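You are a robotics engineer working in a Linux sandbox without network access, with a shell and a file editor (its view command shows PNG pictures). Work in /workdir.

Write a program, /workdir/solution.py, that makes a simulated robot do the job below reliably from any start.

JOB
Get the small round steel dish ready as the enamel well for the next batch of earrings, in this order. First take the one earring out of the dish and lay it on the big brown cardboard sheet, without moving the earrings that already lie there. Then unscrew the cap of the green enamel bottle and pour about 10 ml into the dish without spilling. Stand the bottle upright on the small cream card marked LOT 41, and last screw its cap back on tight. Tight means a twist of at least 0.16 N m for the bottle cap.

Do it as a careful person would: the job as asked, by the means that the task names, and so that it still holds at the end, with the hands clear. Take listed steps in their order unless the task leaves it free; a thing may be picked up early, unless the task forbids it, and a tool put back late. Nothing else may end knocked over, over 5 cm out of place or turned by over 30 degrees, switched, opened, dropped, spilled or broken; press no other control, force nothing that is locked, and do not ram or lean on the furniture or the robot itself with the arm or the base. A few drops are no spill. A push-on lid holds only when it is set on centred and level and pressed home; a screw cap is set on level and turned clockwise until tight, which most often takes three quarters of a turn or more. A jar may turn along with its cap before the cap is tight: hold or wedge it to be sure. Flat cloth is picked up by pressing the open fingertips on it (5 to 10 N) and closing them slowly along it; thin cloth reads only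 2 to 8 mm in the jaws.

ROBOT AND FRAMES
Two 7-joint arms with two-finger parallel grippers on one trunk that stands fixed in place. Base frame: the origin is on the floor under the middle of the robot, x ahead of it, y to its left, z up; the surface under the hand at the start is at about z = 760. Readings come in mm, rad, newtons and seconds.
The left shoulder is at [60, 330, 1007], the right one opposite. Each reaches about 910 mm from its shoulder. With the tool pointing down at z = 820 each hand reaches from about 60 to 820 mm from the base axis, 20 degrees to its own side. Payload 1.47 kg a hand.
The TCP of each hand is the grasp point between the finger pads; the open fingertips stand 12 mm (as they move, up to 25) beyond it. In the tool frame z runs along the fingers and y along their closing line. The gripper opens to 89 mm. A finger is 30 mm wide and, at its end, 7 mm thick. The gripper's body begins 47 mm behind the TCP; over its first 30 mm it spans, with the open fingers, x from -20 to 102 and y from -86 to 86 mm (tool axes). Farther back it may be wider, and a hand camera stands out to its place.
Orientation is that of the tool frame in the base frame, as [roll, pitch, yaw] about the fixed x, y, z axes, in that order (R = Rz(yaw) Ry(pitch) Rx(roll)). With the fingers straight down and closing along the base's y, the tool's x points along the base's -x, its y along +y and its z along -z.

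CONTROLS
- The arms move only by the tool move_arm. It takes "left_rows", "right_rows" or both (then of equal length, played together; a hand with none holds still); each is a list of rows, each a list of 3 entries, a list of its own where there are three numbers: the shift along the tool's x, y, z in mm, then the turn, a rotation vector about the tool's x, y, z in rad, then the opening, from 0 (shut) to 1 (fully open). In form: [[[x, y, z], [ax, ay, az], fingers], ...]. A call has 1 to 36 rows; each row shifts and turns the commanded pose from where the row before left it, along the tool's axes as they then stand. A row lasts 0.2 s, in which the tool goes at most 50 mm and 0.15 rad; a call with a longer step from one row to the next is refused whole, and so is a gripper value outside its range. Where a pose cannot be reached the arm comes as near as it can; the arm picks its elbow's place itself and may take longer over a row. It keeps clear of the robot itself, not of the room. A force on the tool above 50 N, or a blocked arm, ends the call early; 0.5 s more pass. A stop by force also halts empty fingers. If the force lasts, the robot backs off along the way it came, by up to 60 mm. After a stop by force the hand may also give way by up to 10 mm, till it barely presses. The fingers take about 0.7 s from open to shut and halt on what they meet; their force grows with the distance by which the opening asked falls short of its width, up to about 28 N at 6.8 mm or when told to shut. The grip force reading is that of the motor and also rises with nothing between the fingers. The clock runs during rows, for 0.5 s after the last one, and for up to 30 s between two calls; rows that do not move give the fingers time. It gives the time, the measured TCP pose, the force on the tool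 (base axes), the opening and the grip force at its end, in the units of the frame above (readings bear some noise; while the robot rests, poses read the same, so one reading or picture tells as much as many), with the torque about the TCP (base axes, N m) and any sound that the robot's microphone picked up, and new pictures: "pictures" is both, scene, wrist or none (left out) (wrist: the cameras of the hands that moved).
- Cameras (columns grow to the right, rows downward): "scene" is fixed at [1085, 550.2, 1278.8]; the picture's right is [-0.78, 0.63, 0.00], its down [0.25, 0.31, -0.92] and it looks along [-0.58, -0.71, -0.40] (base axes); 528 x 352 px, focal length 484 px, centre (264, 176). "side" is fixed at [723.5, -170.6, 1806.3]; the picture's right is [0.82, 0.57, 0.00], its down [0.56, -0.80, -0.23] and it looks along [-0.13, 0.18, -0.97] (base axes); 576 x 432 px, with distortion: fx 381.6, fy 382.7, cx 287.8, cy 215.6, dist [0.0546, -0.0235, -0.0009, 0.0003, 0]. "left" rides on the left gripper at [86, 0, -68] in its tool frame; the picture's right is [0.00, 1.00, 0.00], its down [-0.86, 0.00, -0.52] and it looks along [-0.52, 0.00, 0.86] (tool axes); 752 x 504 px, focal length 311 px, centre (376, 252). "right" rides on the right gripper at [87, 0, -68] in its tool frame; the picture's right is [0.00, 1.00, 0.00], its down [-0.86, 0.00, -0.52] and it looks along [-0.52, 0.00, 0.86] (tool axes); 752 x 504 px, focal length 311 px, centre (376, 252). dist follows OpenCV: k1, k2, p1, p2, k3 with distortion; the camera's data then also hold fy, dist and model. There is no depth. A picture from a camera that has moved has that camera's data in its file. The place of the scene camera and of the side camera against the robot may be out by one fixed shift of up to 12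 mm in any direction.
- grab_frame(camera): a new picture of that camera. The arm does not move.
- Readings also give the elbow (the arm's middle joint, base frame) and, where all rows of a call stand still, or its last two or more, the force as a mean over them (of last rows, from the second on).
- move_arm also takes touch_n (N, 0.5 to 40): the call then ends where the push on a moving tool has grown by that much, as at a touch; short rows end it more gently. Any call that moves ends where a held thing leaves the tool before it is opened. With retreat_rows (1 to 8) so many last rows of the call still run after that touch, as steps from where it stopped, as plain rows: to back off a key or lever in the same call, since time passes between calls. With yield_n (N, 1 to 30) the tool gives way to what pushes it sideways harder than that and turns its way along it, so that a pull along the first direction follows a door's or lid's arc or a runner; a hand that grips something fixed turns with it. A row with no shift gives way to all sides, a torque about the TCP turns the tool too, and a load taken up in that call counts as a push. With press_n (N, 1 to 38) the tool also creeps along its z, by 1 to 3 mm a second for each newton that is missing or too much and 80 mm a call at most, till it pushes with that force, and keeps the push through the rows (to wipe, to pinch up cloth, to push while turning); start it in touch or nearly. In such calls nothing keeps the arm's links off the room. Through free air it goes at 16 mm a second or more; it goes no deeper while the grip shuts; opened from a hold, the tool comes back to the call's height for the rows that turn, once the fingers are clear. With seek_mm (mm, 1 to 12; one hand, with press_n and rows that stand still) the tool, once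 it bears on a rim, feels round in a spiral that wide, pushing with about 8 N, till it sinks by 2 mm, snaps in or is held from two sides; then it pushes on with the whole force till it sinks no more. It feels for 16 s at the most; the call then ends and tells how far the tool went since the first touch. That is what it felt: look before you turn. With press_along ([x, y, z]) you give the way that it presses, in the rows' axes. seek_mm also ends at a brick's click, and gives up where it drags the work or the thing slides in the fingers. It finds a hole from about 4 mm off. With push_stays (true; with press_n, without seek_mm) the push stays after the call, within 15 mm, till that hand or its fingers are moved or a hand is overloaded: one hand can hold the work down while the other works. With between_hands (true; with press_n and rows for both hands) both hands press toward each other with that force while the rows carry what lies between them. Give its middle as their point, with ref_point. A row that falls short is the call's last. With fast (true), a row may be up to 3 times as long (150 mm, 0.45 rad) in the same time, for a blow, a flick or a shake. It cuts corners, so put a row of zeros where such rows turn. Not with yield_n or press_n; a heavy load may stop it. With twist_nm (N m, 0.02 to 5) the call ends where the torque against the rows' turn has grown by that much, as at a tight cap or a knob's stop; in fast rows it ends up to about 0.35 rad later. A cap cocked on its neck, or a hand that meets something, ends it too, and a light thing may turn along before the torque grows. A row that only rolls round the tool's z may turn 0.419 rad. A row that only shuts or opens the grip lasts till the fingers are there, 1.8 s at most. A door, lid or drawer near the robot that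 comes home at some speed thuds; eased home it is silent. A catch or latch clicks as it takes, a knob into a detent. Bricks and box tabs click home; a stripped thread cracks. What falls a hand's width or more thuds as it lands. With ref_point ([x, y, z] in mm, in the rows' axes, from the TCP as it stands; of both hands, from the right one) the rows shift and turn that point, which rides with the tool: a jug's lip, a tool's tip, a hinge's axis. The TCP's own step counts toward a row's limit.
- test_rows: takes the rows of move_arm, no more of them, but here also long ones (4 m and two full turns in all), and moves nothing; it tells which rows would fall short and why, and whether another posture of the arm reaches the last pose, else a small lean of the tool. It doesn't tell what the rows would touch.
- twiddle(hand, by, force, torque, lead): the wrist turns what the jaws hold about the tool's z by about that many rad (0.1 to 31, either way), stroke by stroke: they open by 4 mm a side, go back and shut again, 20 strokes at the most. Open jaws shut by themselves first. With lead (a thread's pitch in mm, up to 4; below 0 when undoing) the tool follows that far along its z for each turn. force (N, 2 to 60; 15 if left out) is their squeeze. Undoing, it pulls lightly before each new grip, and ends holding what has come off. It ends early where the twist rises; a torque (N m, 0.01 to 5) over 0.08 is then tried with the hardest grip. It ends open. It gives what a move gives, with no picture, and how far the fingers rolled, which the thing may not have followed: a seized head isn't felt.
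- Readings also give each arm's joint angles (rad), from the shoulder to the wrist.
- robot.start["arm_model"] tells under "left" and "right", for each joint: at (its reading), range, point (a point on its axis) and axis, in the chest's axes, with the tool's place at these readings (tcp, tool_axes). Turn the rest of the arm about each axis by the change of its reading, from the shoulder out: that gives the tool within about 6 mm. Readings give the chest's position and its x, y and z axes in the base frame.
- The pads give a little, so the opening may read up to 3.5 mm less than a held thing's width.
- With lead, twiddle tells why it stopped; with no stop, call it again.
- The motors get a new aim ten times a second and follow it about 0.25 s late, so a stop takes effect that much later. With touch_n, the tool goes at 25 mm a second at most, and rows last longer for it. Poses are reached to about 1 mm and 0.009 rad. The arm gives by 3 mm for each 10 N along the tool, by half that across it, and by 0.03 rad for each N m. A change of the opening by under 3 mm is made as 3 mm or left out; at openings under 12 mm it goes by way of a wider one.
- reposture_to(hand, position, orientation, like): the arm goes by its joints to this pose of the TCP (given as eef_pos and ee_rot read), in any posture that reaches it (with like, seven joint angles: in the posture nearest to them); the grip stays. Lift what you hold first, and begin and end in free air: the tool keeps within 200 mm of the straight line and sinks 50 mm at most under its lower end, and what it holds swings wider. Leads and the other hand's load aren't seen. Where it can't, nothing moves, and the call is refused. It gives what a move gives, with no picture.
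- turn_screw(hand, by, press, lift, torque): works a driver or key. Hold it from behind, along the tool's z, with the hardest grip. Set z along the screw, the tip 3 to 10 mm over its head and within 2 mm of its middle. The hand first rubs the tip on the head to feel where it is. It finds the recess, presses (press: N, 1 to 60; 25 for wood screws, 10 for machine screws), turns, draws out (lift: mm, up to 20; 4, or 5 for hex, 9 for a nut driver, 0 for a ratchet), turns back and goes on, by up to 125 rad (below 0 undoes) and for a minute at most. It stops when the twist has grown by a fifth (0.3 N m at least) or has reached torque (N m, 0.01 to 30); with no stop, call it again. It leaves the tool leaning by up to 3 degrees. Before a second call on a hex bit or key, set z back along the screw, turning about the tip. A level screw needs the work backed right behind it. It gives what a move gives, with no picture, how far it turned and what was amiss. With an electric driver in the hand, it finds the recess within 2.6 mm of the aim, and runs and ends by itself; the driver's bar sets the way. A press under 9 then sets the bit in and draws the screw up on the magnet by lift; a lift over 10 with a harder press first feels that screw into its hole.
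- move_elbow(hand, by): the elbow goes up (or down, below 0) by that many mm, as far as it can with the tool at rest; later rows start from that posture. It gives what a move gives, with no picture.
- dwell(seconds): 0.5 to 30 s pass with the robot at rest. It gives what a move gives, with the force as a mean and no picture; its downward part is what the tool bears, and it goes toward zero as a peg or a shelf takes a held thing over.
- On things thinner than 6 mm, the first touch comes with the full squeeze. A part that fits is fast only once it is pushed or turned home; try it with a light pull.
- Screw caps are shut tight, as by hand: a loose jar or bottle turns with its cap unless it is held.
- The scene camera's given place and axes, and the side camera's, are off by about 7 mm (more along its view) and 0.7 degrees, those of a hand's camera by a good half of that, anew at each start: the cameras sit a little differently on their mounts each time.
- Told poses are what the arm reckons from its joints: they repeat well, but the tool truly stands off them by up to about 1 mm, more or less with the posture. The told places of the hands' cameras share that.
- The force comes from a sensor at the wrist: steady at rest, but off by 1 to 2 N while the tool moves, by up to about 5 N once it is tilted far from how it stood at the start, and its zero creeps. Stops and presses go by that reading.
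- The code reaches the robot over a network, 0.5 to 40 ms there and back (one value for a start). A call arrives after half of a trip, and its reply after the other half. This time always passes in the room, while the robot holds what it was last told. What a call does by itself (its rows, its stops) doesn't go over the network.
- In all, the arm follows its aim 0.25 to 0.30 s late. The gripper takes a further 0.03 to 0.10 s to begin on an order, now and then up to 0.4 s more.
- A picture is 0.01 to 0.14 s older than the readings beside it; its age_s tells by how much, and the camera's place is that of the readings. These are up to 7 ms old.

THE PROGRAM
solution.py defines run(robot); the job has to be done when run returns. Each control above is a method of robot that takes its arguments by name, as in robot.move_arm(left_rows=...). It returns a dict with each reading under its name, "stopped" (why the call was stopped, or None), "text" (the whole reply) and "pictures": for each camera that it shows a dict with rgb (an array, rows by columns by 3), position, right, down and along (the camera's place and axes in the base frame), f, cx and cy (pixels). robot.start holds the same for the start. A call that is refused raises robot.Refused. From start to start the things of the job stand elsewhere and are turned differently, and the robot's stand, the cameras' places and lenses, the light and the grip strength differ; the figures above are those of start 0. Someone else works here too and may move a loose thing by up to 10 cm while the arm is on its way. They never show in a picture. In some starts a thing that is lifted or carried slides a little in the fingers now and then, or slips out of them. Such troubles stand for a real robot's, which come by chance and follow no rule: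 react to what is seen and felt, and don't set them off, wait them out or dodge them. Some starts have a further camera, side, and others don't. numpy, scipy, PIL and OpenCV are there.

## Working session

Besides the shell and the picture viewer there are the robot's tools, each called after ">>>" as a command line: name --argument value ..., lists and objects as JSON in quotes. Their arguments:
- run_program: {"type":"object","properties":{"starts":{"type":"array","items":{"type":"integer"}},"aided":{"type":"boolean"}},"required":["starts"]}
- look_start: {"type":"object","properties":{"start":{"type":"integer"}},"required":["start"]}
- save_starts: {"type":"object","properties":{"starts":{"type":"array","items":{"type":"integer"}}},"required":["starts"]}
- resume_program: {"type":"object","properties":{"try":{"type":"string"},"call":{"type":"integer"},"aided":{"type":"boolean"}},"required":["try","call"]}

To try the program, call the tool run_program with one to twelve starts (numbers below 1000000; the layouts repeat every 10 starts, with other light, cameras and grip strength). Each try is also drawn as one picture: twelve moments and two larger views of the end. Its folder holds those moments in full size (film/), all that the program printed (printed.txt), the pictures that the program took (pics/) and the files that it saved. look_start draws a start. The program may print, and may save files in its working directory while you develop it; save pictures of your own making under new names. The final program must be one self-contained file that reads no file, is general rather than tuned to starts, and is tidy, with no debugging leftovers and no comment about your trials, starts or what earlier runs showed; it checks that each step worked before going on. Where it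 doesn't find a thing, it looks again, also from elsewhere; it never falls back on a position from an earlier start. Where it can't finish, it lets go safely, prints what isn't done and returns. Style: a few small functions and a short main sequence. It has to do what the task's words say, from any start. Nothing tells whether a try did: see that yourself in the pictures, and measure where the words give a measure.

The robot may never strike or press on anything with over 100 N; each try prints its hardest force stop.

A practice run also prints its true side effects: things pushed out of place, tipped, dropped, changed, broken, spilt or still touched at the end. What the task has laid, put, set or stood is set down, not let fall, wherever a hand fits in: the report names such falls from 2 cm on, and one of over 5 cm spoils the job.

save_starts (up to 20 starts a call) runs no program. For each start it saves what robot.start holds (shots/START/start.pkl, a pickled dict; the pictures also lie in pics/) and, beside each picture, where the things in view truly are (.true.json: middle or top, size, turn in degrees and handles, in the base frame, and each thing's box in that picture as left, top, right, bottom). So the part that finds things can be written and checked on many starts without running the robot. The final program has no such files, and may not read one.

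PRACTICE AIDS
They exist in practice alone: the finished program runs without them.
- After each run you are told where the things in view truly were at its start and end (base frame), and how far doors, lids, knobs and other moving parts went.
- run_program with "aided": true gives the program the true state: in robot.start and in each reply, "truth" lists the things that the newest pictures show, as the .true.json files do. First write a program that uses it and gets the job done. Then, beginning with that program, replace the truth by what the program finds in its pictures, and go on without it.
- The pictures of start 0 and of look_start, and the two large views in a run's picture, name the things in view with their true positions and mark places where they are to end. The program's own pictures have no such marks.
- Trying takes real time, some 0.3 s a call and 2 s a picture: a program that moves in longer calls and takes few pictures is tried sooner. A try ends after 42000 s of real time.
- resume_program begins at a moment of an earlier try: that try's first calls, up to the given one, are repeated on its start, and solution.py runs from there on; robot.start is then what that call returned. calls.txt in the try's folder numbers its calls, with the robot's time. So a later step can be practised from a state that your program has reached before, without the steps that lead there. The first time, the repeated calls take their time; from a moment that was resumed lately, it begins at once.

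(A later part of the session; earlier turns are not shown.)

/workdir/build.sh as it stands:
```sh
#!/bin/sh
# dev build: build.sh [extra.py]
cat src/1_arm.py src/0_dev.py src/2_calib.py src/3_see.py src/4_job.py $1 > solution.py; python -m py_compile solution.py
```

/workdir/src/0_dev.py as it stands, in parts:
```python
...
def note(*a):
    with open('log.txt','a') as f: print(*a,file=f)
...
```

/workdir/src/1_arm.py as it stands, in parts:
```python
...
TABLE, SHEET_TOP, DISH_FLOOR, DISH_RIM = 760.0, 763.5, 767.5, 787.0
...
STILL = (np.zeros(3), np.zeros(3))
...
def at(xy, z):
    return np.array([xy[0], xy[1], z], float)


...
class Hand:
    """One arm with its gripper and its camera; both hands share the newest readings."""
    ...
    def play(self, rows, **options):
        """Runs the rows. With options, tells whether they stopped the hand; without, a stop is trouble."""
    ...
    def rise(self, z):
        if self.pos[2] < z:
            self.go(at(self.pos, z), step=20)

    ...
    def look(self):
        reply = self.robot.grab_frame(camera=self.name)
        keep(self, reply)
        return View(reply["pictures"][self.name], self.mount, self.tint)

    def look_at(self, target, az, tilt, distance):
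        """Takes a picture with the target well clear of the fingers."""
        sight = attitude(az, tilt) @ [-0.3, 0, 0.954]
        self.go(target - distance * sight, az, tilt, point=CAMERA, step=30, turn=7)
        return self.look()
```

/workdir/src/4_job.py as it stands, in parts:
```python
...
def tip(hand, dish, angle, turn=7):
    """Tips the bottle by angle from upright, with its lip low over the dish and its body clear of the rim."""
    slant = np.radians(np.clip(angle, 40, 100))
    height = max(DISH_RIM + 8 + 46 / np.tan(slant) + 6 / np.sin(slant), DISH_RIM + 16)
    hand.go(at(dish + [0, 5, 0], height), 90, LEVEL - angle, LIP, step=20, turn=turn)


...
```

```bash
cd /workdir; cat src/0_dev.py; cat src/2_calib.py; cat src/3_see.py
```

```text
import pickle,os,sys
def note(*a):
    with open('log.txt','a') as f: print(*a,file=f)
LAST={}
def _r(v,n=1): return np.round(np.array(v,float),n).tolist()
def _who():
    f=sys._getframe(2);names=[]
    while f and f.f_code.co_name!='run':
        if f.f_code.co_name not in('look','look_at','play','go','reach','persist','<lambda>','<listcomp>'): names.append(f.f_code.co_name)
        f=f.f_back
    return names
def aim(goal,p,R): LAST['aim']=(goal,p,R)
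def log(h,rows,opt,reply):
    a=LAST.pop('aim',None);stop=reply['stopped'];who='/'.join(_who()[:2][::-1])
    snd=[l for l in reply['text'].split('\n') if 'sound' in l or 'heard' in l or 'went since' in l]
    if a:
        goal,p,R=a;e=h.pos-p;ang=np.degrees(Rotation.from_matrix(R.T@h.axes).magnitude())
        s=f"go {_r(goal,0)} {'SHORT ' if (np.linalg.norm(e)>4 or ang>2) and not stop else ''}err {_r(e)} {ang:.1f}"
    else: s=f"at {_r(h.pos)} {_r(h.angles,0)}"
    note(f"  {h.readings['clock']} {h.name[0]} {who} {s} gap {h.gap}>{h.read('opening')} F {_r(h.read('wrist_force'))} Mz {h.read('moment')[2]}",opt or '',('STOP '+stop.split(':',1)[-1][:70]) if stop else '',*snd)
def keep(h,reply):
    LAST['n']=LAST.get('n',0)+1;LAST['truth']=reply.get('truth');tag='-'.join(_who()[:2][::-1])
    pic=reply['pictures'][h.name]
    pickle.dump(dict(pic=pic,truth=reply.get('truth'),pos=h.pos,axes=h.axes,mount=h.mount,tint=h.tint,hand=h.name,opening=h.read('opening'),clock=h.readings['clock'],taken=reply.get('taken')),open(f"k{LAST['n']:03d}_{tag}.pkl",'wb'))
    for t in reply.get('truth') or []:
        if t['name'] in('green earring','green enamel bottle','steel dish','lot card','cardboard sheet'):
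            now=(*t['centre'],t['yaw'],t['tilt']);old=LAST.get(t['name'])
            if old is None or np.abs(np.subtract(old,now)).max()>2: note('     TRUE',t['name'],now);LAST[t['name']]=now
    note(f"    pic {LAST['n']} {tag} {reply.get('taken')}")


def bench_pattern(view, points):
    """The bench's fine pattern as seen from above, and where the view truly shows it."""
    grey = view.sample(points).mean(2)
    u, v = np.moveaxis(view.pixels(points), -1, 0)
    clear = (u > 5) & (u < view.rgb.shape[1] - 5) & (v > 5) & (v < 270)
    return blur(grey, 1.2) - blur(grey, 7), clear


def peak_offset(three):
    return (three[0] - three[2]) / (2 * (three[0] - 2 * three[1] + three[2]) - 1e-9)


def matching_pixels(first, second, centre, size=20, reach=18):
    """Pairs of pixels at which two views show the same spot of the bench."""
    points = grid(centre, 260, 1.0)
    (a, clear_a), (b, clear_b) = bench_pattern(first, points), bench_pattern(second, points)
    pairs, wide = [], size + reach
    for row in range(wide, len(points) - wide, 20):
        for col in range(wide, len(points) - wide, 20):
            patch = np.s_[row - size:row + size + 1, col - size:col + size + 1]
            if not (clear_a[patch].all() and clear_b[patch].all()):
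                continue
            around = b[row - wide:row + wide + 1, col - wide:col + wide + 1]
            score = cv2.matchTemplate(around, a[patch], cv2.TM_CCOEFF_NORMED)
            y, x = np.unravel_index(score.argmax(), score.shape)
            if score[y, x] > 0.7 and 0 < min(x, y) and max(x, y) < 2 * reach:
                shift = [x - reach + peak_offset(score[y, x - 1:x + 2]), y - reach + peak_offset(score[y - 1:y + 2, x]), 0]
                pairs.append((first.pixels(points[row, col]), second.pixels(points[row, col] + shift)))
    return np.reshape(pairs, (-1, 2, 2))


def fit_mount(pictures, centre):
    """The shift (mm) and turn (mrad) of a camera on its mount that make its pictures of the bench agree."""
    spread = np.r_[3, 3, 5, 5, 5, 5, np.tile([0.6, 0.6, 0.6, 1.5, 1.5, 1.5], len(pictures))]
    errors = np.zeros(len(spread))  # the mount's, then the arm's own at each picture

    def views(errors):
        return [View(picture, errors[:6] + own) for picture, own in zip(pictures, errors[6:].reshape(-1, 6))]

    def misfit(errors, pairs):
        seen = views(errors)
        gaps = [seen[j].pixels(seen[i].points(p[:, 0], TABLE)) - p[:, 1] for (i, j), p in pairs.items()]
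        return np.r_[np.concatenate(gaps).ravel(), 1.5 * errors / spread]

    for _ in range(2):
        seen = views(errors)
        pairs = {(i, j): matching_pixels(seen[i], seen[j], centre) for i in range(len(seen)) for j in range(i)}
        errors = least_squares(misfit, errors, loss="soft_l1", f_scale=0.5, args=(pairs,)).x
    note('calib',np.round(errors[:6],1),[len(p) for p in pairs.values()])
    return errors[:6]


def bench_tint(pictures):
    """The colour in which a camera shows the grey bench."""
    colours = np.concatenate([picture["rgb"][:270:4, ::4].reshape(-1, 3) for picture in pictures]) + 1.0
    return np.median(colours / colours.mean(1, keepdims=True), axis=0)


def outlines(mask, least_area):
    """The outlines of a mask's larger patches, the largest first."""
    found, _ = cv2.findContours(mask.astype(np.uint8), cv2.RETR_EXTERNAL, cv2.CHAIN_APPROX_SIMPLE)
    return sorted((c for c in found if cv2.contourArea(c) >= least_area), key=cv2.contourArea, reverse=True)


def best_point(points, score):
    return points[np.unravel_index(score.argmax(), score.shape)]


def find_dish(view, near, half=230):
    """The middle of the dish's rim: where the edges of the picture run round a circle of its size."""
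    points = grid(at(near, DISH_RIM), half, 1.0)
    grey = np.log(view.sample(points).mean(2) + 10)
    edges = (cv2.Sobel(grey, -1, 1, 0) + 1j * cv2.Sobel(grey, -1, 0, 1)) ** 2
    edges /= abs(edges) + 0.05
    spoke = grid(np.zeros(3), 45, 1.0) @ [1, 1j, 0]
    ring = np.exp(-(abs(spoke) - DISH_RADIUS) ** 2 + 2j * np.angle(spoke))
    score = sum(cv2.filter2D(part(edges).astype(float), -1, part(ring), borderType=cv2.BORDER_CONSTANT) for part in (np.real, np.imag))
    score /= abs(ring).sum()
    note('      dish',best_point(points, score),score.max().round(2))
    return best_point(points, score) if score.max() > 0.45 else None


def find_card(view, near):
    """The middle of the bright rectangle of the card's size."""
    points = grid(at(near, TABLE), 280, 1.0)
    grey = view.sample(points).mean(2)
    for level in range(230, 80, -10):
        bright = cv2.morphologyEx((grey > level).astype(np.uint8), cv2.MORPH_OPEN, np.ones((3, 3)))
        for outline in outlines(bright, 0.6 * np.prod(CARD_SIDES)):
            middle, sides, _ = cv2.minAreaRect(outline)
            if np.abs(np.sort(sides) - CARD_SIDES).max() < 7:
                note('      card',(points[0, 0] + at(middle, 0)).round(1),np.round(sides),level)
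                return points[0, 0] + at(middle, 0)
    return None


def is_cardboard(colours):
    red, green, blue = np.moveaxis(colours, -1, 0)
    return (red - blue > 0.12 * (red + blue) + 2) & (abs(2 * green - red - blue) < 0.55 * (red - blue))


def find_free_spot(view, near):
    """A place with bare cardboard all round it, close to near and in easy reach of the right hand."""
    points = grid(at(near, SHEET_TOP), 330, 1.0)
    bare = cv2.medianBlur(is_cardboard(blur(view.sample(points), 1.0)).astype(np.uint8), 7)
    room = cv2.distanceTransform(np.pad(bare, 1), cv2.DIST_L2, 5)[1:-1, 1:-1]
    way, stretch = (np.linalg.norm(points - at(place, SHEET_TOP), axis=2) for place in (near, SHOULDER * [1, -1]))
    score = np.where(room >= 36, room.clip(0, 48) - 0.2 * way - 0.2 * (stretch - 670).clip(0), -np.inf)
    note('      spot',best_point(points, score),room.max().round())
    return best_point(points, score) if room.max() >= 36 else None


def find_stone(view, near, half=130, least=0.16):
    """The earring's green stone, the only small green speck about."""
    points = grid(near, half, 0.5)
    red, green, blue = np.moveaxis(blur(view.sample(points), 1.0), -1, 0)
    greenness = (green - np.maximum(red, blue)) / (green + 30)
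    speck = greenness - cv2.morphologyEx(greenness.clip(0), cv2.MORPH_OPEN, np.ones((17, 17)))
    speck[blur((greenness > 0.1).astype(np.float32), 14) > 0.15] = 0
    note('      stone',best_point(points, speck),speck.max().round(2))
    return best_point(points, speck) if speck.max() > least else None


def earring_pose(view, stone):
    """The middle of the earring and the bearing of its straight wire, from the loop beside the stone."""
    colours = view.sample(grid(stone, 20, 0.25))
    thin = np.linalg.norm(blur(colours, 1.0) - cv2.medianBlur(colours.clip(0, 255).astype(np.uint8), 17), axis=2)
    thin = blur(np.minimum(thin, 25), 2.5)
    loop = np.r_[np.linspace(-4, 5, 10) - 10j, 5.3 - 1j * np.linspace(3, 9, 7), -4 - 5.6j + 4.4j * np.exp(1j * np.linspace(0.3, 3, 12))]

    def fit(pose):
        az, flip = pose
        wire = 80.5 + 80.5j + 4 * (flip * loop.real + 1j * loop.imag) * np.exp(1j * np.radians(az))
        return thin[wire.imag.astype(int), wire.real.astype(int)].mean()

    az, flip = max(((az, flip) for az in range(0, 360, 4) for flip in (1, -1)), key=fit)
    note('      earring',az,flip,fit((az,flip)).round(1))
    return stone - 1.2 * flip * heading(az) - 5.3 * heading(az + 90), az


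def is_bottle_green(colours):
    red, green, blue = np.moveaxis(colours, -1, 0)
    return (green - red > 0.16 * green + 3) & (green - blue > 0.02 * green) & (blue - red > -0.1 * green)


def shadow(view, shape, foot, axis=UP):
    """The part of the picture that a round thing of this shape covers."""
    across = np.linalg.svd([axis])[2][1:]
    circle = np.array([heading(az)[:2] for az in range(0, 360, 12)]) @ across
    canvas = np.zeros(view.rgb.shape[:2], np.uint8)
    for part in shape:
        corners = view.pixels(np.concatenate([foot + height * axis + radius * circle for height, radius in part]))
        hull = cv2.convexHull((16 * corners.clip(-2000, 3000)).astype(np.int32))
        cv2.fillConvexPoly(canvas, hull, 1, cv2.LINE_8, 4)
    return canvas


def find_bottle(view, near, shape=CAPPED):
    """The foot of the standing green bottle, from where its outline covers the most green."""
    green = is_bottle_green(blur(view.rgb, 0.7))
    gain = blur(np.where(green, 1, -0.3).astype(np.float32), 0.8)
    for patch in outlines(green, 150)[:3]:
        guess = view.points(patch.reshape(-1, 2).mean(0), TABLE + 55)[:2]
        if apart(guess, near) > 400:
            continue
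        fit = minimize(lambda xy: -cv2.sumElems(gain * shadow(view, shape, at(xy, TABLE)))[0], guess, method="Nelder-Mead",
                       options={"initial_simplex": guess + [[-8, -5], [8, -5], [0, 9]], "xatol": 0.1, "fatol": 5})
        covered = shadow(view, shape, at(fit.x, TABLE))
        halo = cv2.dilate(covered, np.ones((21, 21))) - cv2.dilate(covered, np.ones((5, 5)))
        note('      bottle',fit.x.round(1),green[covered > 0].mean().round(2),green[halo > 0].mean().round(2))
        if green[covered > 0].mean() > 0.55 and green[halo > 0].mean() < 0.15:
            return at(fit.x, TABLE)
    return None


def enamel_in(view, dish):
    """The millilitres in the dish, from how far the puddle has spread."""
    red, green, blue = np.moveaxis(view.sample(grid(at(dish, DISH_FLOOR + 3), 38, 0.5)), -1, 0)
    vivid = np.where((green > 1.4 * red) & (red > blue - 0.1 * green), green - blue, 0)
    puddle = cv2.morphologyEx((vivid > max(0.62 * np.percentile(vivid, 99), 40)).astype(np.uint8), cv2.MORPH_OPEN, np.ones((5, 5)))
    area = max((cv2.contourArea(cv2.convexHull(outline)) for outline in outlines(puddle, 20)), default=0) / 4
    depth = 3.5 + 0.25 * max(np.sqrt(area / np.pi) - 23, 0)
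    note('      puddle r',np.sqrt(area/np.pi).round(1),'ml',round(area*depth/1000,1))
    return area * depth / 1000
```

```bash
cd /workdir; cat src/4_job.py
```

```text
REST_POSTURE = {"left": [0.57, -0.51, -0.38, 2.25, -0.18, 1.38, -2.87], "right": [1.13, -0.51, -0.44, 2.03, -0.21, 1.58, -2.4]}
LEVEL_POSTURE = [0.5, 0.6, -0.4, 2.4, 1.8, 1.7, -2.9]
LEVEL = 84  # the right hand's tilt while the bottle in it is upright
GRIP_HEIGHT, GRIP_SHORT = 51, 9  # where its TCP then is: above the bottle's foot, short of its axis
FOOT = attitude(0, LEVEL).T @ [GRIP_SHORT, 0, -GRIP_HEIGHT]
LIP = attitude(0, LEVEL).T @ [GRIP_SHORT + 10, 0, 92 - GRIP_HEIGHT]
PADS = np.array([0.0, 0.0, 12.0])
STROKE = 76
WANTED_ML = 10.0
TIGHT_NM = 0.2


def persist(tries, step, *args):
    """Runs a step, and again from its beginning as long as it meets trouble."""
    for left in reversed(range(tries)):
        try:
            return step(*args)
        except Trouble as trouble:
            note('!! TROUBLE',step.__name__,trouble)
            if not left:
                raise


def locate(hand, find, name, guess, az, tilt, distance):
    """Looks for a thing where it is expected, then from farther off and from other sides."""
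    for x, y, turn, farther in ((0, 0, 0, 0), (0, 0, 0, 130), (-90, 90, -25, 170), (90, 90, 15, 170), (90, -90, -25, 170), (-90, -90, 15, 170)):
        found = find(hand.look_at(guess + [x, y, 0], az + turn, tilt, distance + farther), guess)
        if found is not None:
            return found
    raise Trouble(f"the {name} is not to be seen")


def park(hand, az):
    hand.rise(950)
    hand.go([380, 290 * hand.side, 1000], az, 0)


def survey(hand, stations, middle):
    """Looks over the bench and learns from it how the camera is mounted and tinted."""
    pictures = [hand.look_at(at(xy, TABLE), az, tilt, distance).picture for xy, az, tilt, distance in stations]
    hand.mount, hand.tint = fit_mount(pictures, middle), bench_tint(pictures)
    return [View(picture, hand.mount, hand.tint) for picture in pictures]


def first_sight(views, find, middle):
    return next((found for view in views if (found := find(view, middle)) is not None), middle)


def look_around(left, right, where):
    for hand in (left, right):
        hand.gap = 24
        park(hand, None)
        hand.reposture(hand.pos, 180, 0, REST_POSTURE[hand.name])
    middle = np.array([560.0, 100, TABLE])
    views = survey(left, (((470, 120), 190, 0, 310), ((560, 60), 270, 35, 310), ((670, 130), 345, 25, 420)), middle)
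    park(left, 340)
    where["bottle"] = first_sight(views[::-1], find_bottle, middle + [120, 50, 0])
    middle = np.array([560.0, -100, TABLE])
    views += survey(right, (((460, -110), 170, 0, 300), ((620, -130), 30, 15, 400), ((560, -60), 90, 35, 270)), middle)
    for name, find in (("dish", find_dish), ("card", find_card), ("spot", find_free_spot)):
        where[name] = first_sight(views[::-1], find, middle)
    note('WHERE',where)


def look_at_earring(hand, where):
    """The earring's stone, the height of what it lies on, and a close view from above."""
    hand.rise(835)
    az, _ = hand.lean_toward(where["earring"])
    stone = locate(hand, find_stone, "earring", where["earring"], az, 15, 145)
    for _ in range(2):
        view = hand.look_at(stone, az, 15, 145)
        dish = find_dish(view, stone, 70)
        floor = DISH_FLOOR if dish is not None and apart(dish, stone) < DISH_RADIUS else TABLE
        where["earring"] = stone
        stone = find_stone(view, at(stone, floor + 2.5))
        if stone is None:
            raise Trouble("the earring has moved")
        if apart(stone, where["earring"]) < 20:
            break
    return stone, floor, view


def pinch_earring(hand, stone, floor, view):
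    """Closes the fingertips across the earring's loop while they press on what it lies on."""
    middle, az = earring_pose(view, stone)
    hand.rise(835)
    hand.reach(at(middle, 832), (az + 80) % 180 - 80, 0)
    again = find_stone(hand.look(), stone, 25, 0.02)
    if again is None or apart(again, stone) > 5:
        raise Trouble("the earring has moved")
    met = hand.go(at(middle, floor + TIP + 6), step=5, touch_n=2.5)
    if met or not hand.touch_down(14, 1.5) or hand.pos[2] > floor + TIP + 5:
        raise Trouble("the fingers did not come down beside the earring")
    hand.play([STILL] * 3, press_n=4)
    hand.grip(0, press_n=4)
    hand.rise(826)
    if not hand.holds:
        raise Trouble("the fingers missed the earring")


def lay_earring(hand, where):
    spot = where["spot"]
    try:
        hand.reach(at(spot, SHEET_TOP + 36), *hand.lean_toward(spot), TIP * UP, step=30)
        if is_cardboard(hand.look().sample(grid(spot + 18 * heading(hand.angles[0]), 10, 1.0))).mean() < 0.8:
            raise Trouble("the cardboard sheet has moved")
        hand.go(at(spot, SHEET_TOP + 18), point=TIP * UP, step=5, touch_n=2.5)
        if not hand.touch_down(26, 1):
            raise Trouble("the earring did not reach the sheet")
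    finally:
        where["earring"] = at(hand.pos + TIP * hand.axes[:, 2], SHEET_TOP)
    hand.go(hand.pos + 2 * UP)
    hand.grip(24)


def earring_is_laid(stone, floor, view):
    return floor == TABLE and is_cardboard(view.sample(grid(stone, 14, 1.0))).mean() > 0.7


def carry_earring(hand, where):
    """One go at it, from wherever the earring is: done once it is seen lying on the cardboard."""
    hand.rise(835)
    hand.gap = 0 if hand.holds else 24
    az, _ = hand.lean_toward(where["spot"])
    where["spot"] = locate(hand, lambda view, _: find_free_spot(view, where["dish"]), "cardboard sheet", where["spot"], az, 20, 230)
    if not hand.holds:
        sighting = look_at_earring(hand, where)
        if earring_is_laid(*sighting):
            return
        pinch_earring(hand, *sighting)
    lay_earring(hand, where)
    if not earring_is_laid(*look_at_earring(hand, where)):
        raise Trouble("the earring is not on the sheet")


def move_earring(left, right, where):
    where["dish"] = locate(right, find_dish, "dish", where["dish"], 45, 15, 220)
    where["earring"] = at(where["dish"], DISH_FLOOR + 2.5)
    persist(6, carry_earring, right, where)
    park(right, 80)


def lift_by_cap(hand, where):
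    hand.gap = 42
    hand.rise(930)
    az, tilt = hand.lean_toward(where["bottle"])
    where["bottle"] = foot = locate(hand, find_bottle, "green bottle", at(where["bottle"], TABLE + 60), az, max(tilt, 35), 260)
    az, tilt = hand.lean_toward(foot)
    tilt = max(tilt, 10)
    for back, leeway in ((55, 12), (22, 6)):
        hand.reach(at(foot, TABLE + 90 + back / 5) - back * attitude(az, tilt)[:, 2], az, tilt, PADS)
        seen = find_bottle(hand.look(), foot)
        if seen is None or apart(seen, foot) > leeway:
            hand.go(hand.pos - 40 * hand.axes[:, 2])
            raise Trouble("the green bottle has moved")
        where["bottle"] = foot = seen
    if hand.go(at(foot, TABLE + 90), az, tilt, PADS, step=5, touch_n=4) or not 21 < hand.grip(0) < 33:
        hand.grip(42)
        raise Trouble("the fingers missed the green bottle")


def free_place(where):
    """A bare place on the bench, where both hands reach well."""
    places = [np.array([x, y, TABLE]) for y in (-150, -90, -210, -30) for x in (390, 360)]
    return max(places, key=lambda place: min(apart(place, where["card"]) - 105, apart(place, where["dish"]) - 150, 0))


def fetch_bottle(hand, where):
    """Stands the closed bottle where both hands can work on it."""
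    if not hand.holds:
        lift_by_cap(hand, where)
    place = free_place(where)
    try:
        hand.go(at(hand.pos + hand.axes @ PADS, TABLE + 215), point=PADS, step=20)
        hand.reach(at(place, TABLE + 215), point=PADS, step=25)
        hand.reach(at(place, TABLE + 112), point=PADS)
        if not hand.holds or not hand.touch_down(32, 2):
            raise Trouble("the green bottle slipped")
    finally:
        where["bottle"] = at(hand.pos + hand.axes @ PADS, TABLE)
    hand.grip(42)
    hand.rise(930)
    hand.go(at(place + [0, 130, 0], 990), 420, 0)


def free_side(place, dish):
    """The bearing on which the level right hand comes to a place clear of the dish."""
    def room(az):
        return min(apart(place - behind * heading(az), dish) for behind in range(0, 260, 20))
    return max((75, 55, 90, 35), key=lambda az: min(room(az), 100))


def hold_bottle(hand, where, shape):
    """Takes the standing bottle round its body."""
    hand.gap = 70
    hand.go(hand.pos - 45 * hand.axes[:, 2] + 10 * UP)
    az = free_side(where["bottle"], where["dish"])
    foot = locate(hand, lambda view, near: find_bottle(view, near, shape), "green bottle", at(where["bottle"], TABLE + 55), az, 65, 230)
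    az = free_side(foot, where["dish"])
    for short, leeway in ((75, 12), (30, 6)):
        where["bottle"] = foot
        hand.reach(foot - short * heading(az), az, LEVEL, FOOT)
        foot = find_bottle(hand.look(), foot, shape)
        if foot is None or apart(foot, where["bottle"]) > leeway:
            raise Trouble("the green bottle has moved")
    where["bottle"] = foot
    hand.reach(foot, az, LEVEL, FOOT, step=10)
    if not 27 < hand.grip(0) < 36:
        hand.grip(70)
        raise Trouble("the fingers missed the green bottle")


def come_over_neck(left, right, shape, side):
    """Brings the left hand over the bottle that the right one holds, turned to one side of its stroke."""
    foot = right.pos + right.axes @ FOOT
    left.rise(925)
    left.reach(at(foot, 930), right.angles[0] + 360 + side * STROKE / 2, 0, step=30)
    seen = find_bottle(left.look(), foot, shape)
    note('   neck',foot,seen)
    return foot if seen is None or apart(seen, foot) > 6 else at(seen, foot[2])


def unscrew(left, right):
    left.gap = 36
    foot = come_over_neck(left, right, CAPPED, -1)
    az = left.angles[0]
    left.reach(foot + 125 * UP)
    if left.go(foot + 106 * UP, step=5, touch_n=5):
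        raise Trouble("the fingers came down on the cap")
    for stroke in range(12):
        height = 106 + 0.8 * min(stroke, 4)
        if not 21 < left.grip(0) < 31:
            raise Trouble("the fingers missed the cap")
        left.go(foot + (height + 1) * UP, az + STROKE, 0)
        if stroke >= 3 and not left.go(left.pos + 9 * UP, step=1, touch_n=4):
            left.rise(925)
            return
        left.grip(36)
        left.go(foot + (height + 0.8) * UP, az, 0)
    raise Trouble("the cap does not come off")


def open_bottle(left, right, where):
    right.reposture([400, -330, 920], 80, LEVEL, LEVEL_POSTURE)
    persist(5, fetch_bottle, left, where)
    persist(4, hold_bottle, right, where, CAPPED)
    persist(2, unscrew, left, right)
    left.go([400, 170, 925], 430, 0)


def tip(hand, dish, angle, turn=7):
    """Tips the bottle by angle from upright, with its lip low over the dish and its body clear of the rim."""
    slant = np.radians(np.clip(angle, 40, 100))
    height = max(DISH_RIM + 8 + 46 / np.tan(slant) + 6 / np.sin(slant), DISH_RIM + 16)
    hand.go(at(dish + [0, 5, 0], height), 90, LEVEL - angle, LIP, step=20, turn=turn)


def gauge(hand, dish):
    view = hand.look()
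    seen = find_dish(view, dish, 70)
    if seen is None or apart(seen, dish) > 8:
        tip(hand, dish, 45)
        raise Trouble("the dish has moved")
    return enamel_in(view, seen)


def pour_portion(hand, where):
    """Tips the bottle little by little while it watches the puddle, and tips it back in time."""
    hand.rise(865)
    where["dish"] = dish = locate(hand, find_dish, "dish", where["dish"], 90, 45, 220)
    tip(hand, dish, 45)
    angle = 64
    tip(hand, dish, angle)
    poured = gauge(hand, dish)
    growth = 0
    while poured + 1.5 * growth < WANTED_ML - 0.5 and angle < 130:
        if growth < 0.2:
            angle += 2 if poured < 0.5 else 1
            tip(hand, dish, angle)
        else:
            time.sleep(0.25)
        before, poured = poured, gauge(hand, dish)
        growth = poured - before
        note('   ANGLE',angle,'ml',round(poured,1))
    tip(hand, dish, angle - 25, turn=8.4)
    hand.play([STILL] * 5)
    poured = gauge(hand, dish)
    note('POURED',poured)
    tip(hand, dish, 45)
    if poured < WANTED_ML - 1.5:
        raise Trouble(f"only {poured:.0f} ml are in the dish")


def pour(left, right, where):
    persist(4, pour_portion, right, where)


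def stand_on_card(left, right, where):
    """Stands the bottle on the card, lets it go, sees that it stands there and takes hold of it again."""
    for _ in range(3):
        right.rise(880)
        card = locate(right, find_card, "card", where["card"], 80, 50, 250)
        az = free_side(card, where["dish"])
        right.reach(card + 50 * UP, az, LEVEL, FOOT)
        right.reach(card + 16 * UP, point=FOOT)
        if not right.touch_down(26, 2):
            raise Trouble("the bottle did not come to stand")
        right.grip(70)
        right.go(right.pos - 70 * heading(az) + 20 * UP)
        where["bottle"] = card
        where["card"] = locate(right, find_card, "card", card, az, 55, 250)
        persist(4, hold_bottle, right, where, UNCAPPED)
        if apart(where["bottle"], where["card"]) < 22:
            return
    raise Trouble("the bottle does not stand on the card")


def seat_cap(left, right):
    foot = come_over_neck(left, right, UNCAPPED, 1)
    left.reach(foot + 128 * UP)
    left.touch_down(26, 2)
    note('   touch',left.pos[2]-foot[2])
    left.play([STILL] * 3, press_n=4, seek_mm=5)
    note('   seated',left.pos[2]-foot[2])
    if left.pos[2] > foot[2] + 114:
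        raise Trouble("the cap does not sink onto the neck")


def tighten(left):
    az, turned = left.angles[0], 0
    for _ in range(12):
        idle = left.read("moment")[2]
        left.roll(STROKE, 10, press_n=3, twist_nm=TIGHT_NM + 0.05)
        turned += az - left.angles[0]
        twist = idle - left.read("moment")[2]
        note('   turned',turned,'twist',twist)
        left.grip(36)
        if twist >= TIGHT_NM:
            return turned
        left.roll(left.angles[0] - az, 20)
        left.grip(0)
    raise Trouble("the cap does not get tight")


def close_bottle(left, right, where):
    persist(3, seat_cap, left, right)
    tighten(left)
    left.rise(930)
    park(left, 420)
    right.grip(70)
    right.go(right.pos - 70 * heading(right.angles[0]) + 20 * UP)
    foot = locate(right, find_bottle, "green bottle", where["bottle"] + 40 * UP, right.angles[0], 55, 280)
    if apart(foot, where["card"]) > 28:
        raise Trouble("the bottle has left the card")


STEPS = (
    ("find the things", look_around),
    ("lay the earring on the sheet", move_earring),
    ("open the green bottle", open_bottle),
    ("pour 10 ml into the dish", pour),
    ("stand the bottle on the card", stand_on_card),
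    ("screw the cap on tight", close_bottle),
)


def run(robot):
    readings, where = dict(robot.start), {}
    left, right = Hand(robot, "left", readings), Hand(robot, "right", readings)
    for i, (_, step) in enumerate(STEPS):
        try:
            note('=====',step.__name__)
            step(left, right, where)
            pickle.dump((where,left.mount,left.tint,right.mount,right.tint,left.gap,right.gap),open(f'state{i}.pkl','wb'))
        except (Trouble, robot.Refused) as trouble:
            print(f"Not done: {', '.join(name for name, _ in STEPS[i:])} ({trouble}).")
            return
    print("Done.")
```

```bash
cd /workdir; cat x2.py x3.py; cat e14.py; ls runs | tail -30; ls runs/019_start21 | head -80
```

```text
STEPS=STEPS[:2]
STEPS=STEPS[:3]
def tr(name):
    c=[x for x in LAST['truth'] or [] if x['name']==name];return c[0] if c else None
def out(*a):
    with open('res.txt','a') as f: print(*a,file=f)
VARS=[('P',90,4),('Q',14,4),('R',0,4),('T',90,1.5),('U',90,0),('S',14,8)]
def trials(left,right,where):
    h=right;h.gap=24
    where["dish"] = locate(right, find_dish, "dish", where["dish"], 45, 15, 220);home=where['dish']
    where["earring"] = at(where["dish"], DISH_FLOOR + 2.5)
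    k=int(abs(h.mount[0])*1000)
    for n in range(36):
        h.gap=24
        view=h.look_at(where['earring'],20,15,145);e0=tr('green earring');d=np.array(tr('steel dish')['centre'])
        if e0 is None or apart(e0['centre'],d)>41 or e0['centre'][2]>790: out('z lost',e0);return
        off=apart(e0['centre'],d);where['earring']=at(d,770)
        stone=find_stone(view,at(d,770),60,0.02)
        middle,az=earring_pose(view,stone);flip=LAST['flip']
        flat=min(e0['tilt'],180-e0['tilt'])<20
        if off>7 or not flat:
            c=np.array(e0['centre']);b=np.degrees(np.arctan2(*(c-d)[1::-1]))
            h.gap=0;h.reach(at(c,820),(b+90+60)%180-60,0);h.go(at(c,floor+TIP+24),step=5,touch_n=2.5);h.touch_down(30,1.5);z=h.pos[2]
            h.go(at(d,h.pos[2]),step=3,press_n=2);h.go(at(h.pos,820),twist_nm=5);h.gap=24
            h.look_at(where['earring'],20,15,145);e=tr('green earring');d1=np.array(tr('steel dish')['centre'])
            out('d',f"t0 {e0['tilt']} off {off:.0f} z {z:.1f} -> off {e and round(apart(e['centre'],d1))} t {e and e['tilt']} dish {apart(d,d1):.0f}")
            continue
        name,alpha,press=VARS[k%len(VARS)];k+=1
        haz=(az+flip*(alpha-90)+60)%180-60

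        h.rise(835);h.reach(at(middle,820),haz,0)
        h.go(at(middle, floor + TIP + 8), step=5, touch_n=2.5);h.touch_down(16,1.5)
        h.play([STILL]*3,press_n=press or 1.5);z0=h.pos[2]
        if not press: h.go(h.pos+1.5*UP)
        h.gap=0;stop=h.play([STILL],**(dict(press_n=press) if press else dict(twist_nm=5)));why=(h.readings['stopped'] or '')[-200:][30:75];z1=h.pos[2];o1=h.read('opening')
        h.go(at(h.pos,815),step=10,twist_nm=5)
        h.look();e=tr('green earring');d1=np.array(tr('steel dish')['centre'])
        rel=None if e is None else ((np.array(e['centre'])-h.pos)@h.axes).round().tolist()
        out(name,f"t0 {e0['tilt']} off {off:.0f} z0 {z0:.1f} jack {z1-z0:.1f} open {h.read('opening')} rel {rel} t {e and e['tilt']} dish {apart(d,d1):.0f}",'HELD' if e is None or e['centre'][2]>780 else 'MISS',why)
        d=d1
        if e is None or e['centre'][2]>780:
            h.go(at(d,815),(haz+70+60)%180-60,twist_nm=5)
            h.go(at(d,floor+TIP+12),step=5,touch_n=2.5);h.touch_down(20,1);h.go(h.pos+2*UP);h.grip(16,twist_nm=5)
            if e is None or min(e['tilt'],180-e['tilt'])>60:
                h.go(h.pos+6*UP);h.go(h.pos+11*h.axes[:,1],step=4,twist_nm=5)
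        else: h.grip(22)
        h.go(at(h.pos,830),twist_nm=5)
        where['earring']=at(d,770)
floor=DISH_FLOOR
STEPS=(STEPS[0],('t',trials))
014_start32
014_start34
014_start36
015_start21
015_start25
015_start29
015_start34
015_start40
015_start43
016_start20
016_start21
016_start22
016_start23
016_start24
016_start26
017_start20
017_start21
017_start22
017_start24
017_start26
018_start20
018_start21
018_start22
018_start23
018_start24
018_start26
019_start20
019_start21
019_start26
019_start34
calls.txt
film
film.png
k001_look_around-survey.pkl
k002_look_around-survey.pkl
k003_look_around-survey.pkl
k004_look_around-survey.pkl
k005_look_around-survey.pkl
k006_look_around-survey.pkl
k007_move_earring-locate.pkl
k008_carry_earring-locate.pkl
k009_look_at_earring-locate.pkl
k010_carry_earring-look_at_earring.pkl
k011_carry_earring-pinch_earring.pkl
k012_carry_earring-lay_earring.pkl
k013_look_at_earring-locate.pkl
k014_carry_earring-look_at_earring.pkl
k015_lift_by_cap-locate.pkl
k016_fetch_bottle-lift_by_cap.pkl
k017_fetch_bottle-lift_by_cap.pkl
k018_hold_bottle-locate.pkl
k019_open_bottle-hold_bottle.pkl
k020_open_bottle-hold_bottle.pkl
k021_unscrew-come_over_neck.pkl
k022_pour_portion-locate.pkl
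k023_pour_portion-gauge.pkl
k024_pour_portion-gauge.pkl
k025_pour_portion-gauge.pkl
k026_pour_portion-gauge.pkl
k027_pour_portion-gauge.pkl
k028_pour_portion-gauge.pkl
k029_pour_portion-gauge.pkl
k030_pour_portion-gauge.pkl
k031_pour_portion-gauge.pkl
k032_pour_portion-gauge.pkl
k033_pour_portion-gauge.pkl
k034_pour_portion-gauge.pkl
k035_pour_portion-gauge.pkl
k036_pour_portion-gauge.pkl
k037_pour_portion-gauge.pkl
k038_pour_portion-gauge.pkl
k039_pour_portion-gauge.pkl
k040_pour_portion-gauge.pkl
k041_pour_portion-gauge.pkl
k042_pour_portion-gauge.pkl
k043_pour_portion-gauge.pkl
k044_pour_portion-gauge.pkl
k045_pour_portion-gauge.pkl
k046_pour_portion-gauge.pkl
k047_pour_portion-gauge.pkl
k048_pour_portion-gauge.pkl
k049_pour_portion-gauge.pkl
k050_pour_portion-gauge.pkl
k051_pour_portion-gauge.pkl
k052_pour_portion-gauge.pkl
k053_pour_portion-gauge.pkl
k054_pour_portion-gauge.pkl
k055_pour_portion-gauge.pkl
k056_pour_portion-gauge.pkl
k057_pour_portion-gauge.pkl
k058_pour_portion-gauge.pkl
k059_pour_portion-gauge.pkl
k060_pour_portion-gauge.pkl
k061_pour_portion-gauge.pkl
k062_pour_portion-gauge.pkl
k063_stand_on_card-locate.pkl
k064_stand_on_card-locate.pkl
k065_hold_bottle-locate.pkl
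k066_stand_on_card-hold_bottle.pkl
k067_stand_on_card-hold_bottle.pkl
k068_seat_cap-come_over_neck.pkl
k069_close_bottle-locate.pkl
log.txt
pics
printed.txt
solution.py
state0.pkl
state1.pkl
state2.pkl
state3.pkl
```

```bash
cd /workdir; sed -n 88,100p runs/019_start21/calls.txt | cut -c1-200; grep -n "ANGLE\|POURED" runs/019_start21/log.txt | tail -32 | tr '\n' ';'; echo; grep -A14 "===== pour" runs/019_start21/log.txt | cut -c1-170
cat > e15.py <<'E'
def resume(robot,src,i):
    readings=dict(robot.start);left,right=Hand(robot,"left",readings),Hand(robot,"right",readings)
    where,left.mount,left.tint,right.mount,right.tint,left.gap,right.gap=pickle.load(open(f'/workdir/runs/{src}/state{i}.pkl','rb'))
    return left,right,where
PROF={'019_start21':"140.0:39 141.4:20 142.2:18 143.1:16 144.1:14 144.9:12 145.7:10 146.5:8 147.3:6 148.2:4 149.0:2 149.8:0 150.9:-1 152.0:-2 152.8:-3 153.7:-4 154.5:-5 155.3:-6 156.4:-7 159.6:-8 161.5:-9 162.6:-10 163.8:-11 165.1:14 168.2:39",
'019_start34':"138.8:39 140.1:20 141.0:18 142.0:16 142.7:14 143.5:12 144.3:10 145.1:8 145.9:6 146.7:4 147.6:2 148.5:0 149.4:-2 150.5:-4 151.4:-6 152.2:-8 153.3:-9 155.9:-10 157.5:-11 158.6:-12 160.0:-13 161.1:-14 162.4:-15 163.8:10 166.9:39"}
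def run(robot):
    src='019_start21' if abs(robot.start['clock']-134.6)<0.3 else '019_start34'
    left,h,where=resume(robot,src,2)
    prof=[tuple(map(float,s.split(':'))) for s in PROF[src].split()]
    spot=np.array([430.,-170,DISH_RIM])
    h.rise(865);tip(h,spot,45)
    t0=h.readings['clock']-prof[0][0];last=39
    for t,tilt in prof[1:]:
        dur=0.7 if abs(tilt-last)<3 else 1.1
        wait=t+t0-dur-h.readings['clock']
        if wait>0.03 and tilt!=39: time.sleep(wait)
        if tilt==39:
            h.play([STILL]*5);h.look()
        tip(h,spot,84-tilt,turn=8.4 if tilt>last else 7);last=tilt
        note('T',round(h.readings['clock']-t0,1),t,tilt)
    h.look_at(at(spot,760),90,45,220)
E
./build.sh e15.py
```

```text
88 125.4 s move_arm
89 128.4 s move_arm
90 130.8 s move_arm
91 131.9 s move_arm
92 134.6 s move_arm
93 135.8 s move_arm
94 138.4 s move_arm
95 138.4 s grab_frame
96 140.0 s move_arm
97 141.4 s move_arm
98 141.4 s grab_frame
99 142.2 s move_arm
100 142.2 s grab_frame
182:   ANGLE 80 ml 0.1;187:   ANGLE 82 ml 0.1;193:   ANGLE 84 ml 0.6;197:   ANGLE 84 ml 0.6;202:   ANGLE 85 ml 0.9;206:   ANGLE 85 ml 1.0;211:   ANGLE 86 ml 1.0;217:   ANGLE 87 ml 0.9;222:   ANGLE 88 ml 0.9;227:   ANGLE 89 ml 0.9;233:   ANGLE 90 ml 1.1;237:   ANGLE 90 ml 1.3;242:   ANGLE 91 ml 2.6;246:   ANGLE 91 ml 3.2;250:   ANGLE 91 ml 3.8;254:   ANGLE 91 ml 4.1;258:   ANGLE 91 ml 4.4;262:   ANGLE 91 ml 4.8;266:   ANGLE 91 ml 5.0;270:   ANGLE 91 ml 5.3;274:   ANGLE 91 ml 5.4;279:   ANGLE 92 ml 6.1;283:   ANGLE 92 ml 6.5;287:   ANGLE 92 ml 6.9;291:   ANGLE 92 ml 7.1;295:   ANGLE 92 ml 7.2;301:   ANGLE 93 ml 7.9;305:   ANGLE 93 ml 8.1;310:   ANGLE 94 ml 8.6;314:   ANGLE 94 ml 8.7;320:   ANGLE 95 ml 9.5;327:POURED 10.440417832996;
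===== pour
  135.8 r pour_portion/rise go [388.0, -160.0, 865.0, 75.0, 84.0] err [-0.1, -0.4, 0.2] 0.2 gap 0>32.4 F [0.1, 0.2, 0.6] Mz -0.01  
  138.4 r pour_portion/locate go [641.0, -162.0, 982.0, 90.0, 45.0] err [0.3, -0.3, -0.9] 0.2 gap 0>32.4 F [0.7, 0.6, -0.3] Mz 0.04  
     TRUE green enamel bottle (641.0, -171.0, 862.0, 18.0, 39)
    pic 22 pour_portion-locate 
      dish [642. -58. 787.] 0.75
  140.0 r pour_portion/tip go [642.0, -53.0, 849.0, 90.0, 39.0] err [-0.1, -0.1, 0.1] 0.3 gap 0>32.4 F [0.6, -0.4, 0.0] Mz 0.04  
  141.4 r pour_portion/tip go [642.0, -53.0, 824.0, 90.0, 20.0] err [-0.1, 1.2, 1.3] 0.2 gap 0>32.4 F [-0.1, 0.4, -0.4] Mz 0.0  
     TRUE green enamel bottle (642.0, -97.0, 814.0, 10.0, 64)
    pic 23 pour_portion-gauge 
      dish [641. -56. 787.] 0.58
      puddle r 0.0 ml 0.0
  142.2 r pour_portion/tip go [642.0, -53.0, 822.0, 90.0, 18.0] err [-0.2, -0.7, 0.1] 0.1 gap 0>32.4 F [0.0, 0.2, -0.5] Mz 0.0  
    pic 24 pour_portion-gauge 
      dish [642. -58. 787.] 0.58
```

>>> resume_program --try "019_start21" --call 92 --aided true

```text
start 21: the program ran to its end; ended at 167 s after 30 calls; force stops 0; side effects: enamel green tipped; spilled 12 ml or g; enamel green is still touched; enamel green/cap is still touched; something was spilt; picture: runs/020_start21/film.png
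truly, at the start (base frame, mm): green earring middle [640.0, -60.0, 769.0], turned 90.0 degrees; cardboard sheet middle [808.0, -183.0, 762.0], turned 90.0 degrees; green enamel bottle middle [718.0, 210.0, 806.0], turned 7.0 degrees; steel dish middle [640.0, -60.0, 774.0], turned 90.0 degrees; lot card middle [532.0, 69.0, 760.0], turned -114.0 degrees; bottle cap middle [565.0, 330.0, 852.0], turned 90.0 degrees; bottle cap middle [620.0, 275.0, 852.0], turned 90.0 degrees; black enamel bottle middle [565.0, 330.0, 808.0], turned 90.0 degrees; bottle cap middle [560.0, 450.0, 864.0], turned -90.0 degrees; yellow enamel bottle middle [620.0, 275.0, 808.0], turned 90.0 degrees; bottle cap middle [625.0, 385.0, 852.0], turned 90.0 degrees; hardener bottle middle [560.0, 450.0, 814.0], turned -90.0 degrees; white enamel bottle middle [625.0, 385.0, 808.0], turned 90.0 degrees; bottle cap middle [718.0, 210.0, 848.0], turned 7.0 degrees; spray button middle [735.0, 87.0, 861.0], slid to -0.0 (shut 0.0, open 5.0); wooden stirrer middle [565.0, 547.0, 828.0], turned 90.0 degrees
truly, at the end (base frame, mm): green earring middle [753.0, -110.0, 765.0], turned 107.0 degrees; cardboard sheet middle [808.0, -183.0, 762.0], turned 90.0 degrees; green enamel bottle middle [429.0, -281.0, 836.0], turned 17.0 degrees; steel dish middle [641.0, -55.0, 774.0], turned 90.0 degrees; lot card middle [532.0, 69.0, 760.0], turned -114.0 degrees; bottle cap middle [399.0, 171.0, 907.0], turned -91.0 degrees; bottle cap middle [565.0, 330.0, 852.0], turned 90.0 degrees; bottle cap middle [620.0, 275.0, 852.0], turned 90.0 degrees; cigarette butt middle [625.0, -440.0, 767.0], turned -20.0 degrees; black enamel bottle middle [565.0, 330.0, 808.0], turned 90.0 degrees; yellow enamel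 bottle middle [620.0, 275.0, 808.0], turned 90.0 degrees; black ashtray middle [671.0, -453.0, 774.0], turned 89.0 degrees; twisted foil scrap middle [674.0, -462.0, 768.0], turned 90.0 degrees; bottle cap middle [625.0, 385.0, 852.0], turned 90.0 degrees; twisted foil scrap middle [676.0, -483.0, 769.0], turned 90.0 degrees; bottle cap middle [560.0, 450.0, 864.0], turned -90.0 degrees
truly, parts that move: spray button slides from 0 (shut) to 5 (open) mm: -0 at the start, -0 to -0 on the way, -0 at the end
```

>>> resume_program --try "019_start34" --call 92 --aided true

```text
start 34: the program ran to its end; ended at 166 s after 30 calls; force stops 0; side effects: enamel green tipped; spilled 12 ml or g; enamel green is still touched; enamel green/cap is still touched; something was spilt; picture: runs/021_start34/film.png
truly, at the start (base frame, mm): cardboard sheet middle [758.0, -233.0, 762.0], turned 90.0 degrees; green enamel bottle middle [828.0, 103.0, 806.0], turned -35.0 degrees; steel dish middle [590.0, -110.0, 774.0], turned 90.0 degrees; lot card middle [471.0, 1.0, 760.0], turned 84.0 degrees; bottle cap middle [515.0, 280.0, 852.0], turned 90.0 degrees; bottle cap middle [570.0, 225.0, 852.0], turned 90.0 degrees; black enamel bottle middle [515.0, 280.0, 808.0], turned 90.0 degrees; bottle cap middle [510.0, 400.0, 864.0], turned -90.0 degrees; bottle cap middle [575.0, 335.0, 852.0], turned 90.0 degrees; yellow enamel bottle middle [570.0, 225.0, 808.0], turned 90.0 degrees; hardener bottle middle [510.0, 400.0, 814.0], turned -90.0 degrees; white enamel bottle middle [575.0, 335.0, 808.0], turned 90.0 degrees; spray button middle [685.0, 37.0, 861.0], slid to -0.0 (shut 0.0, open 5.0)
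truly, at the end (base frame, mm): cardboard sheet middle [758.0, -233.0, 762.0], turned 90.0 degrees; green enamel bottle middle [430.0, -283.0, 837.0], turned -13.0 degrees; steel dish middle [590.0, -110.0, 774.0], turned 90.0 degrees; lot card middle [471.0, 1.0, 760.0], turned 84.0 degrees; bottle cap middle [400.0, 171.0, 907.0], turned -133.0 degrees; bottle cap middle [515.0, 280.0, 852.0], turned 90.0 degrees; bottle cap middle [570.0, 225.0, 852.0], turned 90.0 degrees; black enamel bottle middle [515.0, 280.0, 808.0], turned 90.0 degrees; yellow enamel bottle middle [570.0, 225.0, 808.0], turned 90.0 degrees; bottle cap middle [575.0, 335.0, 852.0], turned 90.0 degrees; bottle cap middle [510.0, 400.0, 864.0], turned -90.0 degrees; cigarette butt middle [575.0, -490.0, 767.0], turned -20.0 degrees; white enamel bottle middle [575.0, 335.0, 808.0], turned 90.0 degrees; hardener bottle middle [510.0, 400.0, 814.0], turned -90.0 degrees; black ashtray middle [621.0, -503.0, 774.0], turned 89.0 degrees; twisted foil scrap middle [624.0, -512.0, 768.0], turned 90.0 degrees
truly, parts that move: spray button slides from 0 (shut) to 5 (open) mm: -0 at the start, -0 to -0 on the way, -0 at the end
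```

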